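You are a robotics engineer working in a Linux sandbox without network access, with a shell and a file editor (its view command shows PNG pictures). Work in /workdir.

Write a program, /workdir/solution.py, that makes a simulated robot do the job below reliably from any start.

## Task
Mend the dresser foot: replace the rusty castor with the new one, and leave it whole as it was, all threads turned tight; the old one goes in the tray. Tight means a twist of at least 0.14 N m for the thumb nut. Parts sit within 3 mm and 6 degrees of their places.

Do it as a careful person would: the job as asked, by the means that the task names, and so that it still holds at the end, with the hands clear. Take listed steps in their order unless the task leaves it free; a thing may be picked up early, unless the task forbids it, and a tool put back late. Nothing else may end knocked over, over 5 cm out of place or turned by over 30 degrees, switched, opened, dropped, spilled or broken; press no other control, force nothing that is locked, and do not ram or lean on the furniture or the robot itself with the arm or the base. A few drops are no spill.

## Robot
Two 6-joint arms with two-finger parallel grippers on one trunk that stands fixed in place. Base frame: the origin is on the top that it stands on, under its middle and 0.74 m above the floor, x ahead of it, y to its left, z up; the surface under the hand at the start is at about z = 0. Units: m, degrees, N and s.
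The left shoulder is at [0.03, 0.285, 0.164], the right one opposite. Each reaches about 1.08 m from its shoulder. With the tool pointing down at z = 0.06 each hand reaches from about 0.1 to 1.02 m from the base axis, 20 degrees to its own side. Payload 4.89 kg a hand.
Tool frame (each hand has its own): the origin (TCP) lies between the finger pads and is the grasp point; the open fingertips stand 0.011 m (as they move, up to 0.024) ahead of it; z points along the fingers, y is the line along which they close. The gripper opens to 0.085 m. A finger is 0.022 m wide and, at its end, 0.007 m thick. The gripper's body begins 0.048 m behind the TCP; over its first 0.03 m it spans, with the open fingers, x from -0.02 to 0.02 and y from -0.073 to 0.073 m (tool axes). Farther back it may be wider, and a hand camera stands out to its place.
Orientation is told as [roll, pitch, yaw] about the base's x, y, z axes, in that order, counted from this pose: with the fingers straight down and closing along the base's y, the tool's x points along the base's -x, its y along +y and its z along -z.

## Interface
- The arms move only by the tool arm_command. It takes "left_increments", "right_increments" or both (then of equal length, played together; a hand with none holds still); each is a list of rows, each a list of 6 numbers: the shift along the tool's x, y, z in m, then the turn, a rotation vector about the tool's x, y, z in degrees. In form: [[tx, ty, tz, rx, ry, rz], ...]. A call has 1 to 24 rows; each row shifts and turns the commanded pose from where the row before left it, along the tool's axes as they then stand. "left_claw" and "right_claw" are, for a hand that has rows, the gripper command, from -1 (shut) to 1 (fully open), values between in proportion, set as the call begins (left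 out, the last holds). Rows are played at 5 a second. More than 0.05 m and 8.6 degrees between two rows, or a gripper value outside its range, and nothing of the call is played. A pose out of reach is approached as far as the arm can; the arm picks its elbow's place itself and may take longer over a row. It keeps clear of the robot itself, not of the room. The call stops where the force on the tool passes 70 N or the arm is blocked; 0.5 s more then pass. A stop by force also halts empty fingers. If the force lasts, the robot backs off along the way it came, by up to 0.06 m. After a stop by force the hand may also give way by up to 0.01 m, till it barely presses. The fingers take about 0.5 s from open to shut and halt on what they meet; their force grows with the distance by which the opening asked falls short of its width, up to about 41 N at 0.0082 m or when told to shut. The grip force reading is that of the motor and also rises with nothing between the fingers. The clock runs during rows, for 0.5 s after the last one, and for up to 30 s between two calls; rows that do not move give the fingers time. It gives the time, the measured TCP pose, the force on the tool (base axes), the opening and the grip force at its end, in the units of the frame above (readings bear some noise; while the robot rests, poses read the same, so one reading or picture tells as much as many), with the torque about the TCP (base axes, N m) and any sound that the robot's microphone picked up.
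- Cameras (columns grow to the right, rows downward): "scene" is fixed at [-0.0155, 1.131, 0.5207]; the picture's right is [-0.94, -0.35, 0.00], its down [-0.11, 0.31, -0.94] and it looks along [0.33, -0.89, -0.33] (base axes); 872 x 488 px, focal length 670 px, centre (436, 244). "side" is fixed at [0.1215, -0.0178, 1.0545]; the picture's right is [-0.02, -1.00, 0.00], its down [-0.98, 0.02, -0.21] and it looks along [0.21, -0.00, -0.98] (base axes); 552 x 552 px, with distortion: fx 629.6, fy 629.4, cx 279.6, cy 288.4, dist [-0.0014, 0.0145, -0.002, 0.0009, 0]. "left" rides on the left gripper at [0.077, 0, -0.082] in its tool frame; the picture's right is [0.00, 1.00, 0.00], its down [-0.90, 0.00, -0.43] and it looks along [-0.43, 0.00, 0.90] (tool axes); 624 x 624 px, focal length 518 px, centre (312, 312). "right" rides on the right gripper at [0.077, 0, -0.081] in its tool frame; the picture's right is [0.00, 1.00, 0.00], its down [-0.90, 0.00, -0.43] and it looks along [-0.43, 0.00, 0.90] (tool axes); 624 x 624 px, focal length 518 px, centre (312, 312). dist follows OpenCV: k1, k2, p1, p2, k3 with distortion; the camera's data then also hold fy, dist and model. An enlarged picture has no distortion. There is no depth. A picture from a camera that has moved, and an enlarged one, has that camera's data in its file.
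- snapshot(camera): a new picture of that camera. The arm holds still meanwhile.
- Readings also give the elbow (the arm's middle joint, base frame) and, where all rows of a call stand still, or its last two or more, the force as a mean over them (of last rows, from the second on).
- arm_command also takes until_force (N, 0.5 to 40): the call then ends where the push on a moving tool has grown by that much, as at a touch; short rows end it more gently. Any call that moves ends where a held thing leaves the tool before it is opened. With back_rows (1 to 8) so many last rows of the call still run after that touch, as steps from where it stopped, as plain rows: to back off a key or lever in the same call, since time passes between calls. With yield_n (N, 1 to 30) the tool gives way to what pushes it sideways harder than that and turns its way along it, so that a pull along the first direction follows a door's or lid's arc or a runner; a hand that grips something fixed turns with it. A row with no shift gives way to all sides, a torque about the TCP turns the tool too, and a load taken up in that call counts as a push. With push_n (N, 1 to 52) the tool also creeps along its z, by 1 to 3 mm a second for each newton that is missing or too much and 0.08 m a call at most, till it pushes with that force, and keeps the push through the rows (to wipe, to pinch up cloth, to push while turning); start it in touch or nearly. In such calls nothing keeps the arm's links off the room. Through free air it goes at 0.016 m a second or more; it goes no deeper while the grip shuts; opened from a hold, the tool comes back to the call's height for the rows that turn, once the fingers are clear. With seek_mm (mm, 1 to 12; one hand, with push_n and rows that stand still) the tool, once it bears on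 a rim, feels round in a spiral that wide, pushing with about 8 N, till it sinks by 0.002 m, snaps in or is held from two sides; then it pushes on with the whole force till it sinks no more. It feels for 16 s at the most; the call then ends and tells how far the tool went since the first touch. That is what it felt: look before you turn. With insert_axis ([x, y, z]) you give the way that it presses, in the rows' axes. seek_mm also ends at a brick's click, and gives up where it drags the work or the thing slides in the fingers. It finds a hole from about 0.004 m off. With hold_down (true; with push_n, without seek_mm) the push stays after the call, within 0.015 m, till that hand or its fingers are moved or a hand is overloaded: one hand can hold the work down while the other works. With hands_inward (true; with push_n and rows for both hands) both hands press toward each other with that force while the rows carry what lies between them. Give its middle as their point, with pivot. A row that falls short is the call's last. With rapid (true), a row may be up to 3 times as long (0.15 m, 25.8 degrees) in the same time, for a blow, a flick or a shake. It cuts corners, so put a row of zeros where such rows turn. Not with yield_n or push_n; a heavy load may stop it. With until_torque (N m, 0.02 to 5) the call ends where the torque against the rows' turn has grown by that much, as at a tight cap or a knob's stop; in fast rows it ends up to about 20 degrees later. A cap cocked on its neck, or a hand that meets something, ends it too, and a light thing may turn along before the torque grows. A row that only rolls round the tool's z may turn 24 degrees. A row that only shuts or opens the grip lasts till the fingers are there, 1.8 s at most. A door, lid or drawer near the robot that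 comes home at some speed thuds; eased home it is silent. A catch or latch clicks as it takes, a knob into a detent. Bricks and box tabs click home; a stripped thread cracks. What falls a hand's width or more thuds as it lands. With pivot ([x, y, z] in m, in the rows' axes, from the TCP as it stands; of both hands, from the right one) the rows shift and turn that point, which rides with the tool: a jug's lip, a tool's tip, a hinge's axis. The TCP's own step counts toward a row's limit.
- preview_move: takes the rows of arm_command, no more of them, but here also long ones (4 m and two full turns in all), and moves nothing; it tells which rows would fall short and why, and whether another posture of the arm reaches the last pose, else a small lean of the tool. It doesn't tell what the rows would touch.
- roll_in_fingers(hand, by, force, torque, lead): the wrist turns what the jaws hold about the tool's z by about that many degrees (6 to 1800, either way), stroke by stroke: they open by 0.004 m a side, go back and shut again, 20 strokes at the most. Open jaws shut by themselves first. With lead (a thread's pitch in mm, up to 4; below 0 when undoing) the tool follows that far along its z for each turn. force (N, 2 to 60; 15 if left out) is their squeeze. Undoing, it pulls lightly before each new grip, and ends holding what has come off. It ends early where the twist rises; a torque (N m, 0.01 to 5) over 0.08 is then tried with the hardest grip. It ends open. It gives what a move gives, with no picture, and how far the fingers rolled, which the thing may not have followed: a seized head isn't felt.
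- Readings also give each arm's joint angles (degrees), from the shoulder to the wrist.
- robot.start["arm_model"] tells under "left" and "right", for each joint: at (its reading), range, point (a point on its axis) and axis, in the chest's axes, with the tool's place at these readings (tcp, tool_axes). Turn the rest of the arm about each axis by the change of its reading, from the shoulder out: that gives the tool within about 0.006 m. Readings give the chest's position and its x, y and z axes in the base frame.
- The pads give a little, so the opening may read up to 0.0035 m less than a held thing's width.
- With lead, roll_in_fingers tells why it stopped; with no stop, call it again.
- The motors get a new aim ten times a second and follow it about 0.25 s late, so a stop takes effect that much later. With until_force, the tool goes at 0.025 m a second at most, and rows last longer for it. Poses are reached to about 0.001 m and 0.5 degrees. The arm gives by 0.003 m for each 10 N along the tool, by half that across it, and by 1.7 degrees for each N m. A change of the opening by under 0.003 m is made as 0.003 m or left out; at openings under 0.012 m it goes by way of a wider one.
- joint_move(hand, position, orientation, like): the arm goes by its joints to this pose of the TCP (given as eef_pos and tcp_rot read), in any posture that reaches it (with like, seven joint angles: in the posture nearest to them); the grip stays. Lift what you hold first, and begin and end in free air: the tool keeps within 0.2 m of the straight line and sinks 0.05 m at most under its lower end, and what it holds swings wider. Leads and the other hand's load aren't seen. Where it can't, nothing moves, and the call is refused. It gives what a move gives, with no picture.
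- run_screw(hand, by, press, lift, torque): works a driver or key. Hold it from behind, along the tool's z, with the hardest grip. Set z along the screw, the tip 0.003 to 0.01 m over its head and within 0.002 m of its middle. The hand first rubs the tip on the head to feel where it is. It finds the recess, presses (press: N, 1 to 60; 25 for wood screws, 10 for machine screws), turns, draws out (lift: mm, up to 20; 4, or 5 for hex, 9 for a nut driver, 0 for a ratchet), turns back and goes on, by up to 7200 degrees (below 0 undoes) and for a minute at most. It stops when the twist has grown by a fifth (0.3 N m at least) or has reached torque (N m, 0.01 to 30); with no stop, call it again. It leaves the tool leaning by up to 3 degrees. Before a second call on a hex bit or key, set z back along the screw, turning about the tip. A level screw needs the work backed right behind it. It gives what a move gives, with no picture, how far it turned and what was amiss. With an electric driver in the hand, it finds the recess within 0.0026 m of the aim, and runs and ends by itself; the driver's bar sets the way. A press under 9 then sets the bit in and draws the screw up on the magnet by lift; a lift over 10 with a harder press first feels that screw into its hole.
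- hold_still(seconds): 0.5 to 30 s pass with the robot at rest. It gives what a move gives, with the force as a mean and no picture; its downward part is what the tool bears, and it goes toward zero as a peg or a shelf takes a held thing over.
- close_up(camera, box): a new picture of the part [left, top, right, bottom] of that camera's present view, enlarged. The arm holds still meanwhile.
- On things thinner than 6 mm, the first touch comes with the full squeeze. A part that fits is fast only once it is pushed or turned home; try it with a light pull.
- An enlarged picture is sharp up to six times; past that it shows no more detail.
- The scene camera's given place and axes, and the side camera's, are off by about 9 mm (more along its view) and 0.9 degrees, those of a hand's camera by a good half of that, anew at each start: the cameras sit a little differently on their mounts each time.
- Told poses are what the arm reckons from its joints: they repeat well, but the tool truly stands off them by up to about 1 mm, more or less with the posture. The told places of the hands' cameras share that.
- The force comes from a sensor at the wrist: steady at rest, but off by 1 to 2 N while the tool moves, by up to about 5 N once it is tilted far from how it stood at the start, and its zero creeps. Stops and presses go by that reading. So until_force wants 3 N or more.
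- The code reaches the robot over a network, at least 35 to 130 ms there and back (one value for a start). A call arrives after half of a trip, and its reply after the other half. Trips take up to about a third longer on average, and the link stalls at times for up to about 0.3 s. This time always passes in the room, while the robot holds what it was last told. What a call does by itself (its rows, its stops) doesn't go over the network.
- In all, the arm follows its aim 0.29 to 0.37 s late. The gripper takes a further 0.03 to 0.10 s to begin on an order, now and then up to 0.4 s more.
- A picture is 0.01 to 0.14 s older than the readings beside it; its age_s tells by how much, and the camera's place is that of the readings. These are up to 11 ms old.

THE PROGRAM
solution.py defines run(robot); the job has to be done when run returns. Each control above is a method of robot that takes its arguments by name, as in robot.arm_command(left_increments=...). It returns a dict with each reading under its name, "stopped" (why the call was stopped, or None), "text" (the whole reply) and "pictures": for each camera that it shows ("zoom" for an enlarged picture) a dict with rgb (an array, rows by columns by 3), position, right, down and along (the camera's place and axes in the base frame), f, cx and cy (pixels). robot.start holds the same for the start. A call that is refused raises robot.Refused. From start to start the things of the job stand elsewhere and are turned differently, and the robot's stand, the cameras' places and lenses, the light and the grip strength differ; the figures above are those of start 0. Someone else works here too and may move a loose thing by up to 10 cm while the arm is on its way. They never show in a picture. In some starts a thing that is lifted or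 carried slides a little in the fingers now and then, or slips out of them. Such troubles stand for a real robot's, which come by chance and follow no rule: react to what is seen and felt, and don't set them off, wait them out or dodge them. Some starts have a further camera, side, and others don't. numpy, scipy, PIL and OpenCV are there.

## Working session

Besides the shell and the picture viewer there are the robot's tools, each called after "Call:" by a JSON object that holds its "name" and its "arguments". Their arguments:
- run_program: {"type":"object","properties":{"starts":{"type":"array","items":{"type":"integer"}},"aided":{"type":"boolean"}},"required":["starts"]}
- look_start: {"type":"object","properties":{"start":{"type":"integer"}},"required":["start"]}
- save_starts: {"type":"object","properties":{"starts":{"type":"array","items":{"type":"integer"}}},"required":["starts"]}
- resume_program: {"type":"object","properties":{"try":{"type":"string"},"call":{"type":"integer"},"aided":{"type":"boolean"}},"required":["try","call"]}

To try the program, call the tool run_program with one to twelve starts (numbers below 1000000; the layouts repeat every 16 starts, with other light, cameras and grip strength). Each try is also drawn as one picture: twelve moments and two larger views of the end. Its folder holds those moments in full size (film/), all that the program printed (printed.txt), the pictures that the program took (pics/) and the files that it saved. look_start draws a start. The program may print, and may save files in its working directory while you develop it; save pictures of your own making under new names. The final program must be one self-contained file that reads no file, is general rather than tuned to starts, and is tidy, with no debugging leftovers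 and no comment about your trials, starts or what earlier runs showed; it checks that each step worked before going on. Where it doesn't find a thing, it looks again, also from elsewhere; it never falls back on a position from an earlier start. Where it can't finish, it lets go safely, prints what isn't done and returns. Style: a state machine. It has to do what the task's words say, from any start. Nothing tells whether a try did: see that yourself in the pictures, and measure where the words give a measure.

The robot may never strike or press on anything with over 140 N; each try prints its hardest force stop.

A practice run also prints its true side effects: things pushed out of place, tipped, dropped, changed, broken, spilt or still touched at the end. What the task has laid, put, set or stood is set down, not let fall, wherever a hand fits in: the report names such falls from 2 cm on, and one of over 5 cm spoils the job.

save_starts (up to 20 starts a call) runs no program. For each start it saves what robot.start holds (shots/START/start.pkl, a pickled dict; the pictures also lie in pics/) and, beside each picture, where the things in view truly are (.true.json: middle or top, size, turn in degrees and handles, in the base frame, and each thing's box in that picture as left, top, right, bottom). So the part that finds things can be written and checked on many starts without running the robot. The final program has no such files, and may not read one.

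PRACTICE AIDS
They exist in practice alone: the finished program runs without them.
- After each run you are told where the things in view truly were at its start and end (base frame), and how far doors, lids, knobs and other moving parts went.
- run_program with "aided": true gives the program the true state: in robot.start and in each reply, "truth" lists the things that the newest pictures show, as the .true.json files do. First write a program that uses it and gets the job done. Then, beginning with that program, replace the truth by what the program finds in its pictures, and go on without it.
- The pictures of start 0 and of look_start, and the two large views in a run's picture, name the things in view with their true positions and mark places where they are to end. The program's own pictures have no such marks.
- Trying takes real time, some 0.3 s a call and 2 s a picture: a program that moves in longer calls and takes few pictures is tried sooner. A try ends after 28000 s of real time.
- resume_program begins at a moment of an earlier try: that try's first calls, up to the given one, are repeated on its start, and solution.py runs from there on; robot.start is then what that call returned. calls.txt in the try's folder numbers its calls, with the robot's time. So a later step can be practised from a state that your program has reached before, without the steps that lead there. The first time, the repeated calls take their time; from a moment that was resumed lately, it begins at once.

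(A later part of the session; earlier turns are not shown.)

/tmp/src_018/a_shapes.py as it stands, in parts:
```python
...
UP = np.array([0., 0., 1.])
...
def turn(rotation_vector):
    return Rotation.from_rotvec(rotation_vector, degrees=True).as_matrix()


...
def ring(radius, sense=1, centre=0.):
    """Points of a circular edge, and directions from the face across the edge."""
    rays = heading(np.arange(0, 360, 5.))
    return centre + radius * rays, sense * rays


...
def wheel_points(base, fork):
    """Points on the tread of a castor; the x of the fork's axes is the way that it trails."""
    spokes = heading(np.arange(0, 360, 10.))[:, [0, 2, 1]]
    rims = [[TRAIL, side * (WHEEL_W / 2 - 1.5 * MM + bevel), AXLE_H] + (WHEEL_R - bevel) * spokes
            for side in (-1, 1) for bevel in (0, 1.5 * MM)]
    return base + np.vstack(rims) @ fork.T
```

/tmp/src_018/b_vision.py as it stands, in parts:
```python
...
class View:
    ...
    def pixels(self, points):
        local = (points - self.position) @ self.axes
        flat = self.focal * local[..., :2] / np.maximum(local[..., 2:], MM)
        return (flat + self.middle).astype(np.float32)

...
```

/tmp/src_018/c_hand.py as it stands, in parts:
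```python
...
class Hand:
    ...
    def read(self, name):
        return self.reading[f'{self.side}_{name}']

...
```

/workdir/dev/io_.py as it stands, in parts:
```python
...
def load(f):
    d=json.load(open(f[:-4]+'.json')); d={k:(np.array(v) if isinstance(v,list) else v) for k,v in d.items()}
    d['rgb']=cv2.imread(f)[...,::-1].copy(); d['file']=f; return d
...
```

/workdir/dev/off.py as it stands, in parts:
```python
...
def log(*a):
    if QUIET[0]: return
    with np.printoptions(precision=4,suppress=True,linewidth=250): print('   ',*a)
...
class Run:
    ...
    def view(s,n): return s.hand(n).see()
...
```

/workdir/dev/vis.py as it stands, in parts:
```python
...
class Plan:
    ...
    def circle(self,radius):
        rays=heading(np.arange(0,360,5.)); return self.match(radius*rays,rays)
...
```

```bash
cd /workdir && sed -n "880,975p" runs/019_start29/log.txt | grep -v TRUTH | cut -c1-200; echo; sed -n "425,470p" runs/019_start30/log.txt | cut -c1-260
```

```text
#633 t1087.6 L3r  [0.3331, -0.0191, 0.0825] [0.4, 0.0, -76.3] F [0.2, 0.2, -0.3] T [0.01, 0.03, 0.0] g 0.0232 43.7 
#634 t1088.9 L3r  [0.3331, -0.0191, 0.0825] [0.4, 0.0, -79.2] F [0.4, 0.3, -0.8] T [-0.03, 0.06, 0.0] g 0.0232 43.8 
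#635 t1090.1 L3r  [0.3331, -0.0191, 0.0825] [0.4, 0.0, -82.2] F [0.1, 0.4, -0.4] T [-0.02, -0.01, 0.04] g 0.0232 44.2 
#636 t1091.4 L3r  [0.3331, -0.0191, 0.0825] [0.4, 0.0, -85.2] F [0.0, 0.6, -0.4] T [-0.07, -0.02, 0.02] g 0.0232 43.4 
#637 t1092.7 L3r  [0.3331, -0.0191, 0.0825] [0.4, 0.0, -88.2] F [0.2, 0.2, -0.4] T [0.0, 0.02, 0.04] g 0.0232 43.3 
#638 t1094.0 L3r  [0.3331, -0.0191, 0.0825] [0.4, 0.0, -90.8] F [0.6, 0.3, -0.2] T [-0.02, 0.05, 0.02] g 0.0232 44.2 
#639 t1095.2 L3r  [0.3331, -0.0191, 0.0825] [0.4, 0.0, -94.0] F [0.3, 0.4, -0.4] T [-0.04, 0.03, 0.01] g 0.0232 43.3 
#640 t1096.5 L3r  [0.3331, -0.019, 0.0825] [0.4, 0.0, -96.9] F [0.3, 0.3, 0.0] T [-0.01, 0.01, 0.02] g 0.0232 43.3 
#641 t1097.8 L3r  [0.3331, -0.019, 0.0825] [0.4, 0.0, -99.5] F [-0.2, 0.5, -0.6] T [-0.03, -0.04, 0.02] g 0.0232 44.1 
#642 t1099.0 L3r  [0.3331, -0.019, 0.0825] [0.4, 0.0, -102.7] F [0.6, 0.4, -0.3] T [-0.03, 0.06, 0.05] g 0.0232 43.7 
#643 t1100.3 L3r  [0.3331, -0.019, 0.0824] [0.4, 0.0, -105.4] F [0.1, 0.2, -0.4] T [-0.01, 0.02, 0.04] g 0.0232 43.5 
#644 t1101.6 L3r  [0.3331, -0.019, 0.0824] [0.4, 0.0, -108.3] F [0.5, 0.4, -0.3] T [-0.05, 0.06, 0.02] g 0.0232 43.6 
#645 t1102.8 L3r  [0.3332, -0.019, 0.0824] [0.4, 0.0, -111.2] F [0.6, 0.3, -0.4] T [-0.03, 0.09, 0.03] g 0.0232 43.7 
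#646 t1104.1 L3r  [0.3332, -0.019, 0.0824] [0.4, 0.0, -114.2] F [0.2, 0.3, -0.6] T [-0.03, 0.01, 0.03] g 0.0232 43.6 
#647 t1105.4 L3r  [0.3332, -0.019, 0.0824] [0.4, 0.0, -116.8] F [0.2, -0.1, -0.2] T [0.01, 0.0, 0.03] g 0.0232 43.8 
#648 t1106.7 L3r  [0.3332, -0.019, 0.0824] [0.4, 0.0, -119.8] F [0.6, 0.2, -0.5] T [-0.02, 0.04, 0.03] g 0.0232 43.6 
#649 t1107.9 L3r  [0.3332, -0.019, 0.0824] [0.4, 0.0, -123.0] F [0.2, 0.4, -0.4] T [-0.04, 0.0, 0.03] g 0.0232 43.9 
#650 t1109.2 L3r  [0.3332, -0.019, 0.0824] [0.4, 0.0, -125.5] F [0.3, 0.2, -0.3] T [-0.01, 0.01, 0.06] g 0.0232 43.3 
#651 t1110.5 L3r  [0.3332, -0.019, 0.0824] [0.4, 0.0, -128.5] F [0.6, 0.3, -0.4] T [-0.02, 0.06, 0.03] g 0.0232 43.6 
#652 t1111.7 L3r  [0.3332, -0.019, 0.0824] [0.4, 0.0, -131.7] F [0.0, 0.4, -0.3] T [-0.03, -0.03, 0.03] g 0.0232 43.6 
#653 t1113.9 L3r  [0.3332, -0.0191, 0.0824] [0.3, 0.1, -134.4] F [0.6, 0.5, -0.6] T [-0.07, 0.05, 0.03] g 0.0232 43.4 
#654 t1115.1 L3r  [0.3332, -0.0191, 0.0823] [0.3, 0.2, -137.5] F [0.2, 0.5, -0.5] T [-0.02, 0.0, 0.03] g 0.0232 43.5 
#655 t1116.4 L3r  [0.3332, -0.0191, 0.0823] [0.4, 0.2, -140.2] F [0.4, 0.3, -0.5] T [-0.03, 0.04, 0.04] g 0.0232 43.7 
#656 t1117.7 L3r  [0.3332, -0.0191, 0.0823] [0.4, 0.2, -143.1] F [0.6, 0.3, -0.9] T [-0.04, 0.07, 0.04] g 0.0232 43.7 
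#657 t1118.9 L3r  [0.3332, -0.0191, 0.0823] [0.4, 0.2, -146.2] F [0.3, 0.1, -0.6] T [-0.03, 0.02, 0.03] g 0.0232 43.5 
#658 t1120.2 L3r  [0.3332, -0.0191, 0.0823] [0.4, 0.2, -148.9] F [0.0, 0.1, -0.4] T [-0.01, -0.01, 0.02] g 0.0232 43.5 
#659 t1122.3 L3r  [0.3332, -0.0191, 0.0823] [0.4, 0.2, -151.8] F [0.8, 0.0, -0.9] T [0.0, 0.06, 0.01] g 0.0232 43.0 
#660 t1123.6 L3r  [0.3335, -0.0196, 0.0823] [0.3, 0.2, -154.9] F [1.2, 1.6, -1.7] T [-0.01, 0.03, 0.03] g 0.0232 44.1 
#661 t1126.3 L5r {'left_claw': -0.247} [0.3336, -0.0198, 0.0828] [0.1, -0.1, -65.0] F [0.4, 0.6, -0.2] T [-0.07, 0.06, 0.02] g 0.0321 0.1 
#662 t1127.8 L3r {'left_claw': -0.718} [0.3334, -0.0197, 0.0828] [0.1, -0.1, -65.0] F [0.23, 0.53, -0.12] T [-0.06, 0.07, 0.02] g 0.0232 43.6 
#663 t1129.1 L3r  [0.3334, -0.0197, 0.0828] [0.1, -0.1, -67.6] F [0.4, 0.1, -0.3] T [0.0, 0.05, 0.05] g 0.0232 43.7 
#664 t1130.4 L3r  [0.3334, -0.0197, 0.0828] [0.1, -0.1, -70.7] F [0.2, -0.1, -0.2] T [0.03, 0.02, 0.02] g 0.0232 43.7 
#665 t1131.6 L3r  [0.3334, -0.0197, 0.0828] [0.1, -0.1, -73.6] F [0.2, 0.1, -0.1] T [0.0, 0.03, 0.04] g 0.0232 43.4 
#666 t1132.9 L3r  [0.3334, -0.0197, 0.0828] [0.1, -0.1, -76.6] F [0.1, 0.1, -0.6] T [0.0, 0.0, 0.03] g 0.0232 43.7 
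#667 t1134.2 L3r  [0.3333, -0.0197, 0.0828] [0.1, -0.1, -79.5] F [0.2, 0.0, -0.3] T [0.04, 0.01, 0.02] g 0.0232 43.9 
#668 t1135.4 L3r  [0.3333, -0.0197, 0.0828] [0.1, -0.1, -82.4] F [0.4, 0.1, -0.6] T [0.02, 0.05, 0.03] g 0.0232 43.4 
#669 t1136.7 L3r  [0.3333, -0.0197, 0.0828] [0.1, -0.1, -85.1] F [0.1, 0.1, 0.1] T [-0.01, 0.0, 0.02] g 0.0232 43.8 
#670 t1138.0 L3r  [0.3333, -0.0197, 0.0828] [0.1, -0.1, -88.0] F [0.2, 0.1, -0.2] T [0.0, 0.01, 0.03] g 0.0232 43.7 
#671 t1139.2 L3r  [0.3333, -0.0197, 0.0828] [0.1, -0.1, -91.0] F [-0.1, 0.0, -0.2] T [0.01, -0.01, 0.01] g 0.0232 44.3 
#672 t1140.5 L3r  [0.3333, -0.0197, 0.0827] [0.2, -0.1, -94.0] F [0.3, 0.2, -0.2] T [0.01, 0.04, 0.02] g 0.0232 43.6 
#673 t1141.8 L3r  [0.3333, -0.0197, 0.0827] [0.2, -0.1, -97.0] F [-0.1, 0.3, -0.1] T [-0.02, -0.03, 0.03] g 0.0232 43.8 
#674 t1143.0 L3r  [0.3333, -0.0197, 0.0827] [0.2, -0.1, -99.6] F [0.0, 0.2, -0.3] T [-0.02, 0.0, 0.04] g 0.0232 43.7 
#675 t1144.3 L3r  [0.3333, -0.0197, 0.0827] [0.2, -0.1, -102.6] F [0.1, 0.3, -0.2] T [-0.01, 0.02, 0.02] g 0.0232 43.6 
#676 t1145.6 L3r  [0.3332, -0.0197, 0.0827] [0.2, -0.1, -105.5] F [0.2, 0.2, -0.2] T [0.0, 0.04, 0.03] g 0.0232 43.7 
#677 t1146.9 L3r  [0.3332, -0.0196, 0.0827] [0.2, -0.1, -108.5] F [0.1, 0.1, -0.3] T [0.03, 0.01, 0.02] g 0.0232 43.5 
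#678 t1148.1 L3r  [0.3332, -0.0196, 0.0827] [0.2, -0.1, -111.4] F [0.2, -0.2, -0.2] T [0.04, 0.03, 0.03] g 0.0232 44.1 
#679 t1149.4 L3r  [0.3332, -0.0196, 0.0827] [0.2, -0.1, -114.1] F [0.2, 0.2, -0.5] T [0.02, 0.0, 0.04] g 0.0232 43.7 
#680 t1150.7 L3r  [0.3332, -0.0196, 0.0827] [0.2, -0.1, -117.1] F [0.1, 0.3, -0.1] T [-0.03, 0.02, 0.02] g 0.0232 44.0 
#681 t1152.0 L3r  [0.3332, -0.0196, 0.0827] [0.2, -0.1, -120.0] F [0.3, -0.3, -0.1] T [0.05, 0.05, 0.03] g 0.0232 44.5 
#682 t1153.2 L3r  [0.3332, -0.0196, 0.0826] [0.2, -0.1, -123.1] F [0.3, 0.1, -0.1] T [0.01, 0.05, 0.03] g 0.0232 43.8 
#683 t1154.5 L3r  [0.3332, -0.0196, 0.0826] [0.2, -0.1, -125.7] F [0.0, 0.2, -0.1] T [0.0, -0.01, 0.03] g 0.0232 43.9 
#684 t1155.8 L3r  [0.3332, -0.0196, 0.0826] [0.2, -0.1, -128.8] F [0.3, 0.2, -0.3] T [-0.02, 0.02, 0.02] g 0.0232 43.7 
#685 t1157.0 L3r  [0.3332, -0.0196, 0.0826] [0.2, -0.1, -131.7] F [0.2, 0.3, -0.5] T [-0.02, 0.02, 0.03] g 0.0232 43.6 
#686 t1158.3 L3r  [0.3332, -0.0196, 0.0826] [0.2, -0.1, -134.4] F [-0.1, 0.2, -0.4] T [-0.02, -0.02, 0.05] g 0.0232 43.6 
#687 t1159.6 L3r  [0.3332, -0.0196, 0.0826] [0.2, -0.1, -137.4] F [0.0, -0.2, -0.5] T [0.06, -0.01, 0.04] g 0.0232 44.2 
#688 t1160.8 L3r  [0.3332, -0.0196, 0.0826] [0.2, -0.1, -140.3] F [0.2, -0.3, -0.2] T [0.05, 0.02, 0.05] g 0.0232 44.3 
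#689 t1162.1 L3r  [0.3331, -0.0196, 0.0826] [0.2, -0.1, -143.4] F [0.5, 0.4, -0.2] T [-0.04, 0.08, 0.05] g 0.0232 44.0 
#690 t1163.4 L3r  [0.3331, -0.0195, 0.0826] [0.2, -0.1, -146.0] F [0.3, 0.3, -0.4] T [-0.01, 0.04, 0.03] g 0.0232 44.1 
#691 t1164.6 L3r  [0.3331, -0.0195, 0.0826] [0.2, -0.1, -149.0] F [0.0, 0.2, -0.5] T [-0.01, -0.02, 0.04] g 0.0232 43.4 
#692 t1165.9 L3r  [0.3331, -0.0195, 0.0825] [0.2, -0.1, -152.0] F [0.1, 0.4, -0.3] T [-0.04, 0.0, 0.05] g 0.0232 43.8 
#693 t1167.2 L3r  [0.3331, -0.0195, 0.0825] [0.2, -0.1, -154.6] F [0.2, 0.5, -0.5] T [-0.04, 0.02, 0.04] g 0.0232 43.5 
TROUBLE tighten_nut the nut does not get tight
STATE recover
STATE let_go
#694 t1168.7 L3r {'left_claw': np.float64(-0.153)} [0.3331, -0.0195, 0.0825] [0.2, -0.1, -155.1] F [0.1, 0.45, -0.29] T [-0.04, 0.01, 0.01] g 0.036 0.1 
#695 t1169.7 L2r  [0.3327, -0.0192, 0.1558] [0.2, 0.0, -155.1] F [0.0, 0.7, -0.8] T [-0.08, -0.01, 0.0] g 0.036 0.1 
STATE choose
#696 preview_move every row is in reach
#697 t1175.3 L24r {'left_claw': 1.0} [0.396, 0.0245, 0.2194] [0.3, 24.7, -5.9] F [0.4, 0.3, 0.2] T [-0.02, 0.08, 0.0] g 0.0853 0.0 
#698 t1176.1 L1r {'left_claw': 1.0} [0.3987, 0.0259, 0.2222] [0.1, 25.7, 0.0] F [0.7, 0.3, 0.0] T [-0.01, 0.09, 0.0] g 0.0853 0.0 
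#699 snapshot 
WOOD 0.84 [-0.0003  0.0002  0.    ] -4.6
PLATE 0.7 0.67 [ 0.0011 -0.0006 -0.0005] [1.2181 0.4653 0.169 ]
FORK -1.5 0.73
FOOT [0.3655 0.0261 0.049 ] -4.4
STATE do_up_nut
SECTOR -158.0 -62.0
#700 t1179.9 L13r {'left_claw': -0.153} [0.334, -0.0207, 0.1554] [0.0, 0.2, -65.0] F [0.9, 0.3, 0.0] T [0.0, 0.11, 0.0] g 0.0364 0.0 
#701 t1181.0 L2r  [0.3339, -0.0204, 0.1097] [-0.2, -0.2, -64.9] F [0.2, 0.5, 0.0] T [-0.05, 0.04, 0.02] g 0.0364 0.1 
#702 snapshot 
NUT [-1.4493  1.1179  0.    ]
#703 t1182.0 L1r  [0.333, -0.0196, 0.0971] [-0.2, -0.2, -64.9] F [0.1, 0.3, -0.1] T [-0.01, 0.02, 0.02] g 0.0364 0.1 
#704 t1182.9 L1r  [0.3327, -0.0186, 0.0971] [0.4, 0.1, -64.9] F [0.3, 0.5, 0.0] T [-0.05, 0.03, 0.02] g 0.0364 0.2 
#705 t1183.7 L1r  [0.3329, -0.0197, 0.097] [-0.1, 0.3, -64.9] F [0.4, 0.5, -0.2] T [-0.06, 0.06, 0.03] g 0.0364 0.0 
#706 t1185.0 L3r {'until_force': 5.0} [0.3332, -0.0198, 0.0844] [-0.1, 0.3, -64.9] F [0.3, 0.4, 0.0] T [-0.02, 0.04, 0.02] g 0.0364 0.0 
#707 t1187.3 L5r {'left_claw': -0.718, 'until_torque': 0.1} [0.3331, -0.0196, 0.0842] [0.0, 0.1, -155.2] F [0.0, 0.4, 0.1] T [-0.03, -0.02, 0.05] g 0.0232 42.8 
#708 t1189.2 L5r {'left_claw': -0.247} [0.3331, -0.0195, 0.0841] [-0.1, 0.0, -64.9] F [0.1, 0.4, -0.1] T [-0.05, 0.0, 0.02] g 0.0321 0.0 
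#709 t1191.0 L5r {'left_claw': -0.718, 'until_torque': 0.1} [0.3331, -0.0194, 0.0839] [0.0, 0.1, -155.0] F [0.5, 0.2, -0.1] T [-0.04, 0.03, 0.05] g 0.0232 43.8 
#710 t1192.9 L5r {'left_claw': -0.247} [0.3328, -0.0192, 0.0837] [0.0, 0.0, -65.1] F [0.0, 0.1, -0.2] T [-0.02, -0.01, 0.02] g 0.0321 0.0 
#711 t1194.8 L5r {'left_claw': -0.718, 'until_torque': 0.1} [0.3327, -0.0191, 0.0835] [0.1, 0.1, -155.0] F [0.5, 0.2, 0.2] T [-0.06, 0.03, 0.03] g 0.0232 44.0 
#712 t1196.6 L5r {'left_claw': -0.247} [0.3326, -0.019, 0.0834] [0.1, 0.0, -65.2] F [-0.1, 0.2, -0.1] T [0.0, -0.04, 0.0] g 0.0321 0.2 
#713 t1198.5 L5r {'left_claw': -0.718, 'until_torque': 0.1} [0.333, -0.019, 0.0833] [0.2, 0.0, -155.0] F [0.0, 0.3, 0.2] T [-0.05, -0.02, 0.05] g 0.0232 43.5 
#714 t1200.4 L5r {'left_claw': -0.247} [0.3329, -0.019, 0.0832] [0.2, 0.0, -64.9] F [-0.1, 0.4, -0.2] T [-0.05, -0.01, 0.01] g 0.0321 0.0 
#715 t1202.3 L5r {'left_claw': -0.718, 'until_torque': 0.1} [0.333, -0.0191, 0.0829] [-0.1, 0.1, -155.0] F [0.3, -0.1, 0.3] T [0.0, 0.0, 0.02] g 0.0232 43.6 

PLATE 0.91 0.99 [-0.0001 -0.0002 -0.0008] [ 0.327   0.6556 -0.2239]
FORK 6.0 0.83
FOOT [ 0.3234 -0.0337  0.049 ] 2.5
STATE take_nut
SECTOR -120.0 -24.0
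WAY -73.0 10.0 10.0
#302 t532.1 L14r {'left_claw': -0.153} [0.3513, 0.0239, 0.1548] [-0.2, 0.2, -72.8] F [0.1, 0.3, 1.0] T [-0.05, 0.02, 0.01] g 0.0363 0.1 
#303 t533.2 L2r  [0.3511, 0.0246, 0.1041] [-0.1, 0.2, -72.7] F [-0.9, 0.3, 1.2] T [-0.05, -0.12, 0.01] g 0.0363 0.1 
#304 snapshot 
   TRUTH [('dresser foot', [0.347, -0.024, 0.04], -87.0, 0), ('new castor', [0.337, -0.034, 0.054], -88.0, 0), ('nut', [0.393, -0.08, 0.057], -111.0, 0), ('nut', [0.351, 0.025, 0.057], -53.0, 0), ('nut', [0.345, -0.096, 0.057], -137.0, 0), ('rusty castor', [0.
NUT [0.3756 0.5946 0.    ]
COLLAR 0.0 0.95
#305 t534.2 L1r  [0.3511, 0.0248, 0.0907] [-0.1, -0.3, -73.2] F [-0.5, 0.3, 0.3] T [-0.05, -0.06, 0.01] g 0.0363 0.0 
#306 t535.1 L1r  [0.352, 0.0248, 0.0908] [-0.1, 0.2, -73.2] F [-0.8, 0.1, 0.1] T [-0.02, -0.11, 0.0] g 0.0363 0.2 
#307 t536.0 L1r  [0.3519, 0.0249, 0.0906] [-0.1, 0.2, -72.7] F [-0.3, 0.3, 0.5] T [-0.05, -0.04, 0.01] g 0.0363 0.0 
#308 t537.2 L3r {'until_force': 5.0} [0.3519, 0.0254, 0.079] [-0.1, 0.2, -72.7] F [-0.4, 0.0, 0.3] T [-0.01, -0.04, 0.0] g 0.0363 0.0 
#309 t538.7 L3r {'left_claw': -0.718} [0.3519, 0.0255, 0.0791] [-0.1, -0.3, -72.7] F [-0.18, -0.25, 0.23] T [0.04, -0.01, 0.01] g 0.0231 43.5 
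#310 t540.4 L5r {'until_force': 5.0} [0.3515, 0.0257, 0.1007] [-0.1, 0.0, -72.7] F [-0.8, 0.6, -0.6] T [-0.09, -0.11, 0.0] g 0.0231 44.1 
#311 t543.5 L12r {'until_force': 3.0} [0.2932, 0.0142, 0.1009] [0.5, -0.4, -72.8] F [-0.3, 0.0, 0.0] T [0.01, -0.03, 0.01] g 0.0231 44.1 
#312 t544.6 L2r  [0.2933, 0.0139, 0.1004] [-0.1, -0.4, -27.1] F [-0.6, 0.2, -0.1] T [-0.02, -0.07, 0.0] g 0.0231 43.9 
#313 snapshot 
   TRUTH [('dresser foot', [0.347, -0.024, 0.04], -87.0, 0), ('new castor', [0.337, -0.034, 0.054], -88.0, 0), ('nut', [0.393, -0.08, 0.057], -111.0, 0), ('nut', [0.293, 0.013, 0.074], -5.0, 0), ('nut', [0.345, -0.096, 0.057], -137.0, 0), ('rusty castor', [0.3
NUT HELD [-2.6467  0.4664  0.    ]
#314 t545.6 L1r  [0.2961, 0.013, 0.1001] [-0.1, -0.4, -27.2] F [-0.4, -0.1, -0.2] T [0.0, -0.04, -0.01] g 0.0231 43.8 
#315 t547.2 L9r {'until_force': 4.0} [0.2961, 0.0129, 0.0934] [-0.1, -0.4, -27.2] F [-1.0, 0.7, 0.4] T [-0.11, -0.15, 0.02] g 0.0231 43.8 stopped in row 5 (left hand): FORCE
TOUCH 4.4
#316 t548.7 L8r {'until_force': 4.0} [0.2961, 0.0129, 0.0934] [-0.1, -0.4, -27.2] F [-0.7, 0.7, 0.1] T [-0.11, -0.11, 0.01] g 0.0231 43.4 stopped in row 4 (left hand): FORCE
TOUCH 4.4
TROUBLE take_nut the load does not come all the way down
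STATE recover
STATE lay_nut
SECTOR -120.0 -24.0
WAY -75.0 10.0 10.0
#317 t549.8 L2r {'until_force': 5.0} [0.296, 0.0129, 0.1002] [0.2, 0.0, -27.2] F [-0.5, 0.5, -0.2] T [-0.06, -0.06, 0.0] g 0.0231 43.9 
#318 t550.9 L2r  [0.296, 0.0128, 0.0998] [0.2, 0.0, -74.7] F [-0.1, 0.2, -0.8] T [-0.03, -0.02, 0.0] g 0.0231 44.1 
#319 t554.0 L12r {'until_force': 3.0} [0.3514, 0.0252, 0.0995] [-0.3, 0.0, -74.6] F [-0.8, 0.1, -0.6] T [-0.03, -0.11, 0.0] g 0.0231 43.7 
#320 t556.0 L16r {'until_force': 4.0} [0.3513, 0.025, 0.0828] [-0.3, 0.0, -74.6] F [-0.8, 0.1, 0.8] T [0.0, -0.1, 0.01] g 0.0231 43.9 stopped in row 7 (left hand): FORCE
TOUCH 4.8
#321 t557.4 L13r {'until_force': 4.0} [0.3512, 0.025, 0.0828] [-0.3, 0.0, -74.6] F [-0.5, 0.5, 1.0] T [-0.06, -0.06, 0.01] g 0.0231 44.3 stopped in row 4 (left hand): FORCE
TOUCH 4.8
#322 t558.9 L3r {'left_claw': -0.153} [0.3513, 0.025, 0.0827] [-0.3, 0.0, -74.6] F [-0.67, 0.14, 0.32] T [-0.01, -0.1, 0.01] g 0.0361 0.0 
#323 t559.8 L1r  [0.3507, 0.026, 0.1039] [0.2, 0.0, -74.6] F [-0.2, 0.1, -0.3] T [-0.03, -0.03, -0.01] g 0.0361 0.1 
#324 snapshot 
   TRUTH [('dresser foot', [0.347, -0.024, 0.04], -87.0, 0), ('new castor', [0.337, -0.034, 0.054], -88.0, 0), ('nut', [0.393, -0.08, 0.057], -111.0, 0), ('nut', [0.351, 0.024, 0.057], -52.0, 0), ('nut', [0.345, -0.096, 0.057], -137.0, 0), ('rusty castor', [0.
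NUT [ 0.5052 -1.252   0.    ]
COLLAR -0.01 0.95
```

```bash
cd /workdir && python3 dev/dg.py runs/019_start29/log.txt 575 602 -c | cut -c1-190; grep -h "HOME\|TWIST" runs/019_start*/log.txt | paste - - | tr '\n' ';'; grep -c "FORCE" runs/019_start2[0-3]/log.txt; grep -h "CAUGHT" runs/019_start*/log.txt | wc -l
```

```text
#575 t998.6 L5r claw: -0.247 0.3333 -0.0198 0.0864 0.0 0.0 -64.8 F 0.4 0.4 -0.2 T -0.04 0.06 0.01 g 0.0323 0.1 
#576 t1000.5 L5r claw: -0.718 until_torque: 0.1 0.3333 -0.0196 0.0861 0.1 0.1 -155.1 F 0.4 0.5 -0.4 T -0.05 0.03 0.02 g 0.0244 43.8 
#577 t1002.4 L5r claw: -0.247 0.3332 -0.0195 0.0861 0.1 0.0 -65.0 F -0.1 0.5 -0.1 T -0.06 -0.01 0.0 g 0.0323 0.1 
#578 t1004.2 L5r claw: -0.718 until_torque: 0.1 0.3334 -0.0194 0.0859 0.2 0.0 -155.2 F 0.4 0.3 -0.2 T -0.08 0.0 0.03 g 0.0244 43.1 
#579 t1005.9 L5r claw: -0.247 0.3335 -0.0203 0.0859 0.2 -0.1 -65.1 F 0.3 0.6 0.0 T -0.08 0.03 0.01 g 0.0323 0.1 
#580 t1007.8 L5r claw: -0.718 until_torque: 0.1 0.3331 -0.0197 0.0856 0.2 0.1 -155.0 F 0.2 0.6 -0.4 T 0.01 0.03 0.01 g 0.0244 43.7 
#581 t1009.6 L5r claw: -0.247 0.3332 -0.0197 0.0856 0.2 0.0 -65.0 F 0.4 0.5 -0.6 T -0.03 0.04 -0.01 g 0.0323 0.0 
#582 t1011.9 L5r claw: -0.718 until_torque: 0.1 0.3334 -0.0195 0.0854 0.3 0.1 -154.9 F 0.2 0.5 -0.2 T -0.06 -0.02 0.04 g 0.0244 43.8 
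#583 t1013.8 L5r claw: -0.247 0.3336 -0.0204 0.0855 0.3 0.0 -64.9 F -0.2 0.5 -0.1 T -0.05 -0.05 -0.01 g 0.0323 0.0 
#584 t1015.7 L5r claw: -0.718 until_torque: 0.1 0.333 -0.0194 0.0851 0.2 0.0 -155.0 F -0.1 1.2 -0.4 T -0.09 0.0 0.02 g 0.0244 43.9 
#585 t1017.5 L5r claw: -0.247 0.3334 -0.0194 0.0851 0.2 0.0 -65.1 F 0.4 0.4 -0.3 T -0.04 0.06 0.0 g 0.0323 0.0 
#586 t1019.8 L5r claw: -0.718 until_torque: 0.1 0.3331 -0.0193 0.0848 0.3 0.0 -155.2 F -0.3 1.0 2.7 T -0.03 0.06 0.03 g 0.0244 43.7 
#587 t1021.7 L5r claw: -0.247 0.3334 -0.0198 0.0847 0.1 0.0 -64.9 F 0.6 0.4 0.0 T -0.04 0.08 0.01 g 0.0323 0.1 
#588 t1023.9 L5r claw: -0.718 until_torque: 0.1 0.3329 -0.0196 0.0843 0.0 -0.1 -155.2 F -2.9 0.1 -0.1 T -0.04 0.07 0.02 g 0.0232 43.0 
#589 t1025.8 L5r claw: -0.247 0.3329 -0.0195 0.0842 0.0 -0.1 -64.9 F 0.4 0.5 -0.5 T -0.06 0.03 0.01 g 0.0321 0.0 
#590 t1027.7 L5r claw: -0.718 until_torque: 0.1 0.3333 -0.0193 0.0839 0.1 0.0 -154.9 F -0.3 4.9 2.7 T -0.09 0.07 0.03 g 0.0232 43.3 
#591 t1030.0 L5r claw: -0.247 0.3331 -0.0203 0.084 0.2 -0.1 -64.8 F 0.4 0.7 -0.3 T -0.08 0.04 -0.01 g 0.0321 0.1 
#592 t1032.7 L5r claw: -0.718 until_torque: 0.1 0.3325 -0.0195 0.0838 0.3 -0.1 -155.1 F -3.1 1.0 2.9 T -0.02 0.04 0.03 g 0.0232 43.8 
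#593 t1034.9 L5r claw: -0.247 0.3337 -0.0194 0.0829 0.3 -0.2 -64.8 F 0.1 0.5 -0.6 T -0.07 0.01 -0.01 g 0.0321 0.1 
#594 t1036.7 L5r claw: -0.718 until_torque: 0.1 0.3332 -0.0195 0.0827 0.2 0.0 -116.2 F 0.2 0.4 -0.6 T -0.01 0.03 -0.02 g 0.0232 43.5 row 5 : the torque grew by the amount
@594 STATE tighten_nut
  SECTOR -158.0 -62.0
#595 t1038.4 L4r claw: -0.247 0.3332 -0.0195 0.0827 0.2 0.0 -64.7 F 0.5 0.0 -0.1 T 0.01 0.05 0.01 g 0.0321 0.0 
#596 t1039.8 L3r claw: -0.718 0.3334 -0.0194 0.0828 0.2 0.0 -64.8 F 1.06 0.8 0.16 T -0.05 0.06 0.01 g 0.0232 43.7 
#597 t1041.1 L3r  0.3334 -0.0194 0.0828 0.2 0.0 -67.8 F 0.6 1.0 -0.2 T -0.11 0.05 0.04 g 0.0232 44.0 
#598 t1042.4 L3r  0.3334 -0.0194 0.0828 0.2 0.0 -70.5 F 0.7 0.2 -0.3 T -0.02 0.06 0.01 g 0.0232 43.9 
#599 t1043.6 L3r  0.3334 -0.0194 0.0828 0.2 0.0 -73.5 F 0.4 -0.1 -0.2 T 0.05 0.02 0.03 g 0.0232 43.9 
#600 t1044.9 L3r  0.3334 -0.0194 0.0828 0.2 0.0 -76.5 F 0.5 0.2 -0.4 T -0.03 0.05 0.04 g 0.0232 43.5 
#601 t1046.2 L3r  0.3333 -0.0194 0.0828 0.2 0.0 -79.1 F 0.3 0.4 -0.2 T -0.02 0.02 0.04 g 0.0232 43.7 
#602 t1047.4 L3r  0.3333 -0.0194 0.0828 0.2 0.0 -82.2 F 0.2 0.7 -0.3 T -0.07 0.0 0.01 g 0.0232 43.7 
TWIST 0.25	HOME -0.3 0.91 0.6;TWIST 0.25	HOME 0.7 0.98 0.5;TWIST 0.24	HOME -0.1 0.85 0.5;TWIST 0.26	HOME 0.5 0.9 0.6;TWIST 0.24	HOME 0.6 0.9 0.5;TWIST 0.23	HOME 0.4 0.74 0.6;TWIST 0.24	HOME 0.4 0.91 0.5;TWIST 0.25	HOME 1.3 0.96 0.6;TWIST 0.23	HOME -0.3 0.7 0.6;TWIST 0.23	HOME -0.8 0.78 0.6;TWIST 0.24	HOME -0.3 0.81 0.6;TWIST 0.54	HOME -0.2 0.88 0.5;TWIST 0.24	HOME -0.4 0.69 0.6;TWIST 0.26	HOME 0.5 0.85 0.6;TWIST 0.24	HOME 0.9 0.55 0.5;TWIST 0.23	HOME 0.4 0.64 0.6;TWIST 0.24	HOME 0.3 0.74 0.6;TWIST 0.23	HOME 0.5 0.93 0.6;TWIST 0.25	HOME 0.4 0.83 0.6;TWIST 0.36	HOME 0.9 0.88 0.5;TWIST 0.24	HOME -1.3 0.88 0.5;TWIST 0.25	HOME -0.5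 0.87 0.6;TWIST 0.24	HOME 0.5 0.89 0.6;TWIST 0.24	HOME 0.3 0.92 0.5;TWIST 0.24	HOME 0.2 0.79 0.6;TWIST 0.23	HOME 0.3 0.86 0.6;TWIST 0.23	HOME 0.8 0.88 0.6;TWIST 0.25	HOME -0.4 0.78 0.6;TWIST 0.23	HOME 0.6 0.83 0.6;TWIST 0.26	HOME 0.4 0.78 1.4;TWIST 0.24	HOME 1.0 0.84 0.6;TWIST 0.24	HOME 1.4 0.56 0.6;TWIST 0.24	HOME 1.1 0.78 0.6;TWIST 0.23	HOME 0.4 0.88 0.6;TWIST 0.23	HOME 1.0 0.86 0.6;TWIST 0.23	HOME 0.4 0.77 0.5;runs/019_start20/log.txt:8
runs/019_start21/log.txt:9
runs/019_start22/log.txt:8
runs/019_start23/log.txt:8
0
```

```bash
cd /workdir && cat dev/nutdrop.py; cat /tmp/s18.py; python3 - <<'E'
import pickle
c=pickle.load(open('/tmp/cases.pkl','rb'))
print(c[0])
from collections import Counter
print(sorted(Counter(x[3][3] for x in c).items()))
E
```

```text
# ---- dev experiment: undo nuts, then tip them over again and again ----
import zlib
def run(robot):
    job=Job(_Proxy(robot)); h=job.hand
    rng=np.random.default_rng(zlib.crc32(str(robot.start['left_eef_pos']).encode())+SEED)
    left=[N_DROPS]
    def tip_over():
        if not left[0]: log('END'); h.rise(0.3); return None
        left[0]-=1
        job.nut=nut=job.nuts[rng.integers(3)]; rest=job.rest(nut)
        job.pick_up_nut(rest,YAWS); h.feel_to(TRAVEL_Z)
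        stud=job.foot.place(STUDS[nut.stud])
        if rng.random()<0.3:
            h.move(at_height(rest,TRAVEL_Z),(-60.,0,0)); p=job.foot.place(np.array([rng.uniform(-.02,.06),-0.125,0.])); z=0.10
        else: p=stud+rng.uniform(0.35,1)*(rest-stud); z=rng.uniform(0.095,0.12)
        out=bearing(p-job.foot.centre)
        for _ in range(200):
            ang=(rng.uniform(-150,-60) if rng.random()<.7 else rng.uniform(40,100),rng.uniform(45,62),0.)
            q=at_height(p,z)-0.0185*at_height(attitude(*ang)[:,2],0.)
            if room(job.obstacles(p),q,attitude(*ang),NUT_GAP)>3*MM and h.reaches([(at_height(q,TRAVEL_Z),(ang[0],0,0)),(at_height(q,TRAVEL_Z),ang),(q,ang)]): break
            z+=0.0005
        h.move(at_height(q,TRAVEL_Z),(ang[0],0,0)); h.move(h.aim,ang); h.move(q,ang); log('INJECT',q,np.array(ang))
        h.grip(NUT_GAP); h.rise(TRAVEL_Z); h.move(h.aim,(ang[0],0,0))
        h.squeezing=False; job.load=None; nut.stage,nut.spot='stray',job.foot.spot(q)
        return job.let_go
    job.take_old_castor=tip_over
    job.run()
import sys,re,ast,glob,numpy as np
run=sys.argv[1]
for s in sys.argv[2:]:
    print('==',s); out=[]; foot=None; truth=None; seen=0
    for l in open(f'/workdir/runs/{run}_start{s}/log.txt'):
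        l=l.rstrip()
        if l.startswith('#'): n=int(l[1:].split()[0]); last=l
        elif 'TRUTH' in l: truth=ast.literal_eval(l.split('TRUTH')[1].strip())
        elif l.startswith('FOOT'):
            v=np.array(re.findall(r'-?\d+\.\d*',l),float); foot=v[:2],np.radians(v[3])
        elif l.startswith('INJECT'): out.append(f'\n@{n} DROP')
        elif l.startswith('FALLEN'):
            v=np.array(re.findall(r'-?\d+\.?\d*',l),float); m=v[1:4]; d=m[:2]-foot[0]; c,s_=np.cos(foot[1]),np.sin(foot[1])
            t=min((t for t in truth if t[0]=='nut'),key=lambda t:np.hypot(t[1][0]-m[0],t[1][1]-m[1]))
            a='flat' if v[6]==1 else 'ax%d'%np.degrees(np.arctan2(v[5],v[4])-foot[1])
            out.append(f'| #{n} q{v[0]:.1f} ({1e3*(c*d[0]+s_*d[1]):.0f},{1e3*(-s_*d[0]+c*d[1]):.0f},{1e3*m[2]:.0f}) {a} true z{t[1][2]*1e3:.0f} t{t[3]}'); seen=1
        elif l.startswith('COLLAR') and seen==1: out.append('col'+l.split()[1]); seen=0
        elif l.startswith('ROOMIEST'):
            v=np.array(re.findall(r'-?\d+\.?\d*',l),float); out.append(f'r{v[6]}'+(f'({v[4]:.0f},{v[5]:.0f})' if v[4]<50 else '')); seen=0
        elif l.startswith('TROUBLE'): out.append('!'+' '.join(l.split()[-3:]))
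        elif l.startswith('STATE'): seen=0
    print(' '.join(out)[:1500])
('018_start1', 266, array([ 0.3273, -0.1416,  0.062 ]), ('nut', [0.327, -0.142, 0.057], -152.0, 180))
[(0, 34), (22, 1), (44, 1), (47, 1), (50, 9), (90, 27), (147, 1), (172, 1), (180, 7)]
```

```bash
cd /workdir && python3 /tmp/s18.py 018 $(ls runs | grep ^018 | sed 's/.*start//' | sort -n) | cut -c1-420
```

```text
== 1

@254 DROP | #266 q1.0 (-13,-82,62) flat true z57 t180 col0.33 r2.0(-20,0) r2.0 | #290 q0.9 (25,-63,62) ax53 true z61 t90 r2.0(-15,-12) r2.0 
@319 DROP | #331 q1.0 (-16,-72,62) flat true z57 t0 col0.01 
@358 DROP | #370 q0.9 (68,-7,62) flat true z62 t147 col0.68 r-0.0(-20,0) r0.4 | #393 q1.0 (-47,-65,62) flat true z58 t172 col0.37 r2.0(-20,0) r0.4 | #415 q1.0 (-51,-71,62) ax63 true z61 t90 r2.0(-15,0) r0.4 | #437 q1.0 (-49,-74,62) flat true z57 t0 col-0.01 
@467 DROP | #479 q1.0 (27,-134,21) ax-87 true z21 t90 r2.0(-15,0) r0.4 | #502 q1.0 (-49,-74,62) flat true z57 t0 col-0.01 
@534 DROP | #546 q1.0 (74,-15,62) flat true z57 t0 col0.0
== 2

@255 DROP | #267 q0.9 (49,-43,62) ax-162 true z61 t90 r2.0(-15,12) r0.7 | #289 q1.0 (-47,-73,62) flat true z57 t0 col-0.0 
@318 DROP | #330 q0.9 (-12,-32,62) ax-176 true z64 t90 r-11.7(-15,12) r2.0 !in the way | #345 q1.0 (-13,-32,62) ax-172 true z64 t90 r-0.6(-15,12) r2.0 !in the way | #362 q1.0 (-13,-32,62) ax-172 true z64 t90 r-0.1(-15,12) r2.0 !in the way | #379 q1.0 (-13,-31,62) ax-172 true z64 t90 r0.7(-15,12) r2.0 !in the way | #396 q1.0 (-12,-32,62) ax-172 true z64 t90 r0.3(-15,12) r2.0 !in the way | #411 q1.0 (-13,-31,62) ax-172
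== 4

@251 DROP | #263 q1.0 (53,-84,62) flat true z57 t180 col0.35 r2.0(-20,0) r2.0 | #287 q1.0 (20,-59,62) ax50 true z61 t90 r2.0(-15,-12) r2.0 
@317 DROP | #329 q1.0 (3,-137,21) flat true z17 t0 col0.03 
@358 DROP | #370 q0.9 (-15,34,62) flat true z62 t50 col0.23 r2.0(-20,0) r0.8 !between the fingers | #387 q0.9 (-17,31,62) ax-150 true z64 t90 r-9.8(-8,12) r0.8 !in the way | #406 q1.0 (-17,31,62) ax-150 true z64 t90 r-9.8(-15,12) r0.8 !in the way | #423 q1.0 (-17,31,62) ax-150 true z64 t90 r-10.3(-15,12) r0.8 !out of reach !out of reach | #440 q0.9 (-16,31,62) ax-150 true z64 t90 r-11.0(-15,12) r0.8 !out of reach !ou
== 5

@253 DROP | #265 q1.0 (0,-31,62) ax130 true z64 t90 r-0.4(0,-12) r2.0 !in the way | #284 q1.0 (0,-31,62) ax125 true z64 t90 r0.4(0,-12) r2.0 !in the way | #301 q1.0 (0,-31,62) ax125 true z64 t90 r0.2(0,-12) r2.0 !in the way | #321 q1.0 (0,-31,62) ax125 true z64 t90 r0.3(0,-12) r2.0 !in the way | #340 q0.9 (0,-31,62) ax125 true z64 t90 r0.5(0,-12) r2.0 !in the way | #357 q1.0 (1,-31,62) ax125 true z64 t90 r0.5(0,-12) 
== 6
!between the fingers | #243 q1.0 (2,-56,62) flat true z57 t0 col-0.01 
@275 DROP | #287 q0.8 (-18,-121,21) flat true z20 t50 col0.23 r2.0(-20,0) r0.6 | #311 q1.0 (-45,-69,62) flat true z57 t0 col0.0 
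@342 DROP | #354 q1.0 (55,-117,21) flat true z17 t0 col0.01 
@385 DROP | #397 q1.0 (24,25,62) ax-31 true z64 t90 r-2.6(-15,12) r0.6 | #423 q1.0 (-48,-71,62) flat true z57 t0 col0.0 
@451 DROP | #463 q1.0 (9,70,62) flat true z57 t180 col0.39 r0.6(-20,0) r0.6 | #486 q1.0 (-47,-68,62) ax58 true z61 t90 r2.0(-15,0) r0.6 | #511 q1.0 (-49,-74,62) flat true z57 t0 col-0.0 !between the fingers
== 7

@257 DROP | #269 q1.0 (63,-113,21) flat true z17 t0 col-0.02 
@298 DROP | #310 q0.7 (27,-103,21) flat true z20 t50 col0.26 r2.0(-20,0) r2.0 !in the way | #325 q0.7 (27,-102,21) flat true z20 t50 col0.24 r2.0(-20,0) r2.0 | #348 q0.9 (21,-52,62) flat true z60 t50 col0.09 !as it was | #361 q0.9 (20,-52,62) flat true z60 t50 col0.03 !as it was | #374 q0.9 (20,-52,62) flat true z60 t50 col0.16 r2.0(-20,0) r2.0 | #398 q1.0 (43,-55,62) flat true z57 t0 col0.0 
@429 DROP | #441 q0.9 (19,55,62) flat true z60 t50 col0.23 r2.0(-20,0) r0.3 | #464 q1.0 (-56,-82,62) flat true z57 t180 col0.36 r2.0(-20,0) r0.3 | #488 q1.0 (-42,-70,62) ax69 true z61 t90 r2.0(-15,0) r0.3 | #510 q1.0 (-49,-74,62) flat true z57 t0 col0.0 
@539 DROP | #551 q1.0 (18,-157,21) ax-146 true z21 t90 r2.0(-15,0) r0.3 | #574 q1.0 (65,-53,62) flat true z57 t0 col0.01 
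@602 DROP | #614 q1.0 (13,-120,21) flat true z17 t0 col0.0
== 8

@257 DROP | #269 q1.0 (22,-80,62) flat true z57 t0 col-0.03 
@300 DROP | #312 q0.9 (63,-28,62) flat true z60 t50 col0.17 r1.2(-20,0) r0.7 | #335 q1.0 (-57,-80,62) flat true z57 t180 col0.35 r2.0(-20,0) r0.7 | #358 q1.0 (-48,-69,62) ax66 true z61 t90 r2.0(-15,0) r0.7 | #382 q1.0 (-48,-73,62) flat true z57 t0 col0.01 
@411 DROP | #423 q1.0 (7,-71,62) flat true z57 t0 col0.01 
@452 DROP | #464 q1.0 (80,-26,62) ax-33 true z61 t90 r-5.9(-15,12) r0.7 !in the way | #480 q1.0 (80,-26,62) ax-33 true z61 t90 r-5.9(-15,12) r0.7 !in the way | #497 q1.0 (80,-26,62) ax-33 true z61 t90 r-5.9(-15,12) r0.7 !in the way | #513 q1.0 (80,-26,62) ax-33 true z61 t90 r-6.3(-15,12) r0.7 !in the way | #530 q1.0 (80,-26,62) ax-33 true z61 t90 r-5.9(-15,12) r0.7 !in the way | #545 q1.0 (80,-26,62) ax-33 true z61 t
== 10

@255 DROP | #267 q1.0 (6,50,62) flat true z59 t22 col-0.0 
@296 DROP | #308 q1.0 (27,52,62) flat true z57 t0 col0.01 | #332 q0.7 (23,-102,21) flat true z20 t44 col0.04 !as it was | #345 q0.7 (23,-101,21) flat true z20 t44 col0.16 r2.0(-20,0) r0.3 !in the way | #360 q0.7 (23,-102,21) flat true z20 t45 col0.12 r2.0(-20,0) r0.3 !in the way | #375 q0.6 (23,-101,21) flat true z20 t45 col0.17 r2.0(-20,0) r0.3 !in the way | #390 q0.5 (23,-101,21) flat true z20 t47 | #393 q0.4 (23,-
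== 11

@257 DROP | #269 q1.0 (20,52,62) ax60 true z61 t90 r2.0(-15,0) r0.7 | #293 q1.0 (-48,-75,62) flat true z57 t0 col-0.01 
@324 DROP | #336 q1.0 (5,-155,21) flat true z17 t0 col0.01 
@365 DROP | #377 q1.0 (22,-70,62) flat true z57 t0 col0.01 
@405 DROP | #417 q0.9 (16,-123,21) flat true z20 t50 col0.07 !as it was 
@448 DROP | #460 q1.0 (19,-45,62) flat true z57 t0 col0.02
== 12

@256 DROP | #268 q1.0 (18,-51,62) flat true z57 t0 col-0.01 
@295 DROP | #307 q1.0 (86,-26,62) ax-1 true z61 t90 r-0.8(-15,12) r0.8 !in the way | #322 q1.0 (87,-26,62) ax3 true z61 t90 r-2.4(-15,-12) r0.9 !in the way | #337 q1.0 (86,-26,62) ax3 true z61 t90 r-1.9(-15,-12) r0.9 !in the way | #352 q1.0 (86,-27,62) ax-6 true z61 t90 r-2.9(-15,12) r0.9 !in the way | #368 q1.0 (87,-27,62) ax-1 true z61 t90 r-1.2(-15,12) r0.9 !in the way | #383 q1.0 (87,-27,62) ax3 true z61 t90 r-2.
== 13

@253 DROP | #265 q0.9 (1,77,62) flat true z57 t180 col0.48 r-0.2(-20,0) r0.8 | #288 q1.0 (-49,-66,62) ax65 true z61 t90 r2.0(-15,0) r0.8 | #310 q1.0 (-49,-73,62) flat true z57 t0 col0.0 
@340 DROP | #352 q1.0 (70,-51,62) ax-59 true z61 t90 r-4.3(0,-12) r0.8 | #375 q1.0 (-50,-75,62) flat true z57 t0 col0.0 
@406 DROP | #418 q0.9 (20,-140,21) ax-159 true z21 t90 r2.0(-15,0) r0.8 | #442 q1.0 (-49,-74,62) flat true z57 t0 col0.0 
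@473 DROP | #485 q1.0 (-46,-129,21) ax125 true z21 t90 r2.0(-8,12) r2.0 | #507 q1.0 (18,-68,62) flat true z57 t0 col0.0 
@536 DROP | #548 q1.0 (31,1,62) ax180 true z64 t90 r2.0(0,0) r0.8 | #570 q1.0 (-51,-77,62) flat true z57 t0 col-0.0
== 15

@254 DROP | #266 q0.9 (56,-33,62) ax-128 true z61 t90 r2.0(-15,0) r0.5 | #290 q1.0 (-47,-72,62) flat true z57 t0 col0.01 !between the fingers | #311 q0.9 (40,-54,62) ax31 true z61 t90 r-2.3(-15,12) r0.5 | #334 q1.0 (-49,-75,62) flat true z57 t0 col0.02 !the way down | #356 q0.8 (72,-37,62) ax61 true z61 t90 r-5.7(0,12) r0.5 !between the fingers | #374 q0.9 (76,-39,62) ax51 true z61 t90 r-7.0(0,12) r0.5 !between the f
```

```bash
cd /workdir && grep -h -B3 "TROUBLE.*between the fingers" runs/01[0-9]_start*/log.txt | grep "^#" | grep -v snapshot | grep -v preview | sed -E 's/.* g ([0-9.]+) ([0-9.]+)(.*)/\1 \2 \3/' | cut -c1-110 | awk '$1<0.0225' | sort | uniq -c | sort -k2 | head -50; ls runs/019_start20/pics | head -30
```

```text
      1 0.0099 0.3  stopped in row 5 (left hand): the held thing left the tool; the commanded pose is now the measured
      1 0.0117 0.0  stopped in row 9 (left hand): the held thing left the tool; the commanded pose is now the measured
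      1 0.0117 0.1  stopped in row 1 (left hand): the held thing left the tool; the commanded pose is now the measured
      1 0.0117 0.2  stopped in row 3 (left hand): the held thing left the tool; the commanded pose is now the measured
      1 0.012 0.0  stopped in row 9 (left hand): the held thing left the tool; the commanded pose is now the measured 
      1 0.012 0.1  stopped in row 11 (left hand): the held thing left the tool; the commanded pose is now the measured
      1 0.012 0.2  
      1 0.0121 0.0  stopped in row 10 (left hand): the held thing left the tool; the commanded pose is now the measure
      1 0.0121 0.1  stopped in row 5 (left hand): the held thing left the tool; the commanded pose is now the measured
      1 0.0122 0.0  
      1 0.0122 0.1  
      1 0.0122 0.2  
      6 0.0123 0.0  
      2 0.0123 0.0  stopped in row 6 (left hand): the held thing left the tool; the commanded pose is now the measured
      2 0.0123 0.1  
      2 0.0123 0.1  stopped in row 4 (left hand): the held thing left the tool; the commanded pose is now the measured
      1 0.0123 0.4  stopped in row 18 (left hand): FORCE
      1 0.0124 0.1  
      1 0.0124 0.2  
      6 0.0125 0.0  
      3 0.0125 0.1  
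      1 0.014 2.7  
      1 0.0147 19.5  
      1 0.0148 19.3  
      1 0.0179 19.8  stopped in row 3 (left hand): FORCE
      1 0.0179 34.6  stopped in row 11 (left hand): FORCE
      1 0.0179 44.0  
      1 0.018 24.7  
      1 0.018 29.0  stopped in row 19 (left hand): FORCE
      1 0.0184 25.0  
      1 0.0213 35.1  
      1 0.0216 38.2  
      1 0.0224 37.2  
      1 0.0224 37.3  
000_left.json
000_left.png
000_right.json
000_right.png
000_scene.json
000_scene.png
000_side.json
000_side.png
011_left.json
011_left.png
014_left.json
014_left.png
018_left.json
018_left.png
021_left.json
021_left.png
025_left.json
025_left.png
028_left.json
028_left.png
032_left.json
032_left.png
036_left.json
036_left.png
122_left.json
122_left.png
126_left.json
126_left.png
130_left.json
130_left.png
```

```bash
cd /workdir && python3 - <<'E'
exec(open('/workdir/dev/off.py').read())
R=Run('019_start20')
ims=[]
for n in (18,21,28):
    v=R.view(n)
    t=[x for x in R.truth[n] if x[0]=='rusty castor'][0]
    l=[l for l in open(R.dir+'/log.txt') if l.startswith('FOOT')][0]
    x=np.array(re.findall(r'-?\d+\.\d*',l),float); base=x[:3]; ang=x[3]
    fork=turn((ang+180)*UP)
    im=v.picture['rgb'].copy()
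    s=3
    im=cv2.resize(im,None,fx=s,fy=s,interpolation=cv2.INTER_CUBIC)
    pts=[wheel_points(base,fork), base+ring(0.019)[0]+[0,0,0.012], base+np.array([[x,y,z] for x in np.linspace(-0.008,0.018,8) for y in (-0.0125,0.0125) for z in (0.02,0.049)])@fork.T]
    for p,c in zip(pts,[(255,0,0),(0,255,0),(0,255,255)]):
        for q in v.pixels(p): cv2.circle(im,tuple(((q+0.5)*s).astype(int)),2,c,-1)
    c=(v.pixels(base+0.02*UP)*s).astype(int)
    im=np.pad(im,((300,300),(300,300),(0,0)))[c[1]:c[1]+600,c[0]:c[0]+600]
    ims.append(im)
cv2.imwrite('/tmp/m1.png',np.hstack(ims)[...,::-1])
E
```

```text
Traceback (most recent call last):
  File "<stdin>", line 5, in <module>
  File "<string>", line 28, in view
  File "<string>", line 654, in see
  File "<string>", line 26, in snapshot
KeyError: 28
```

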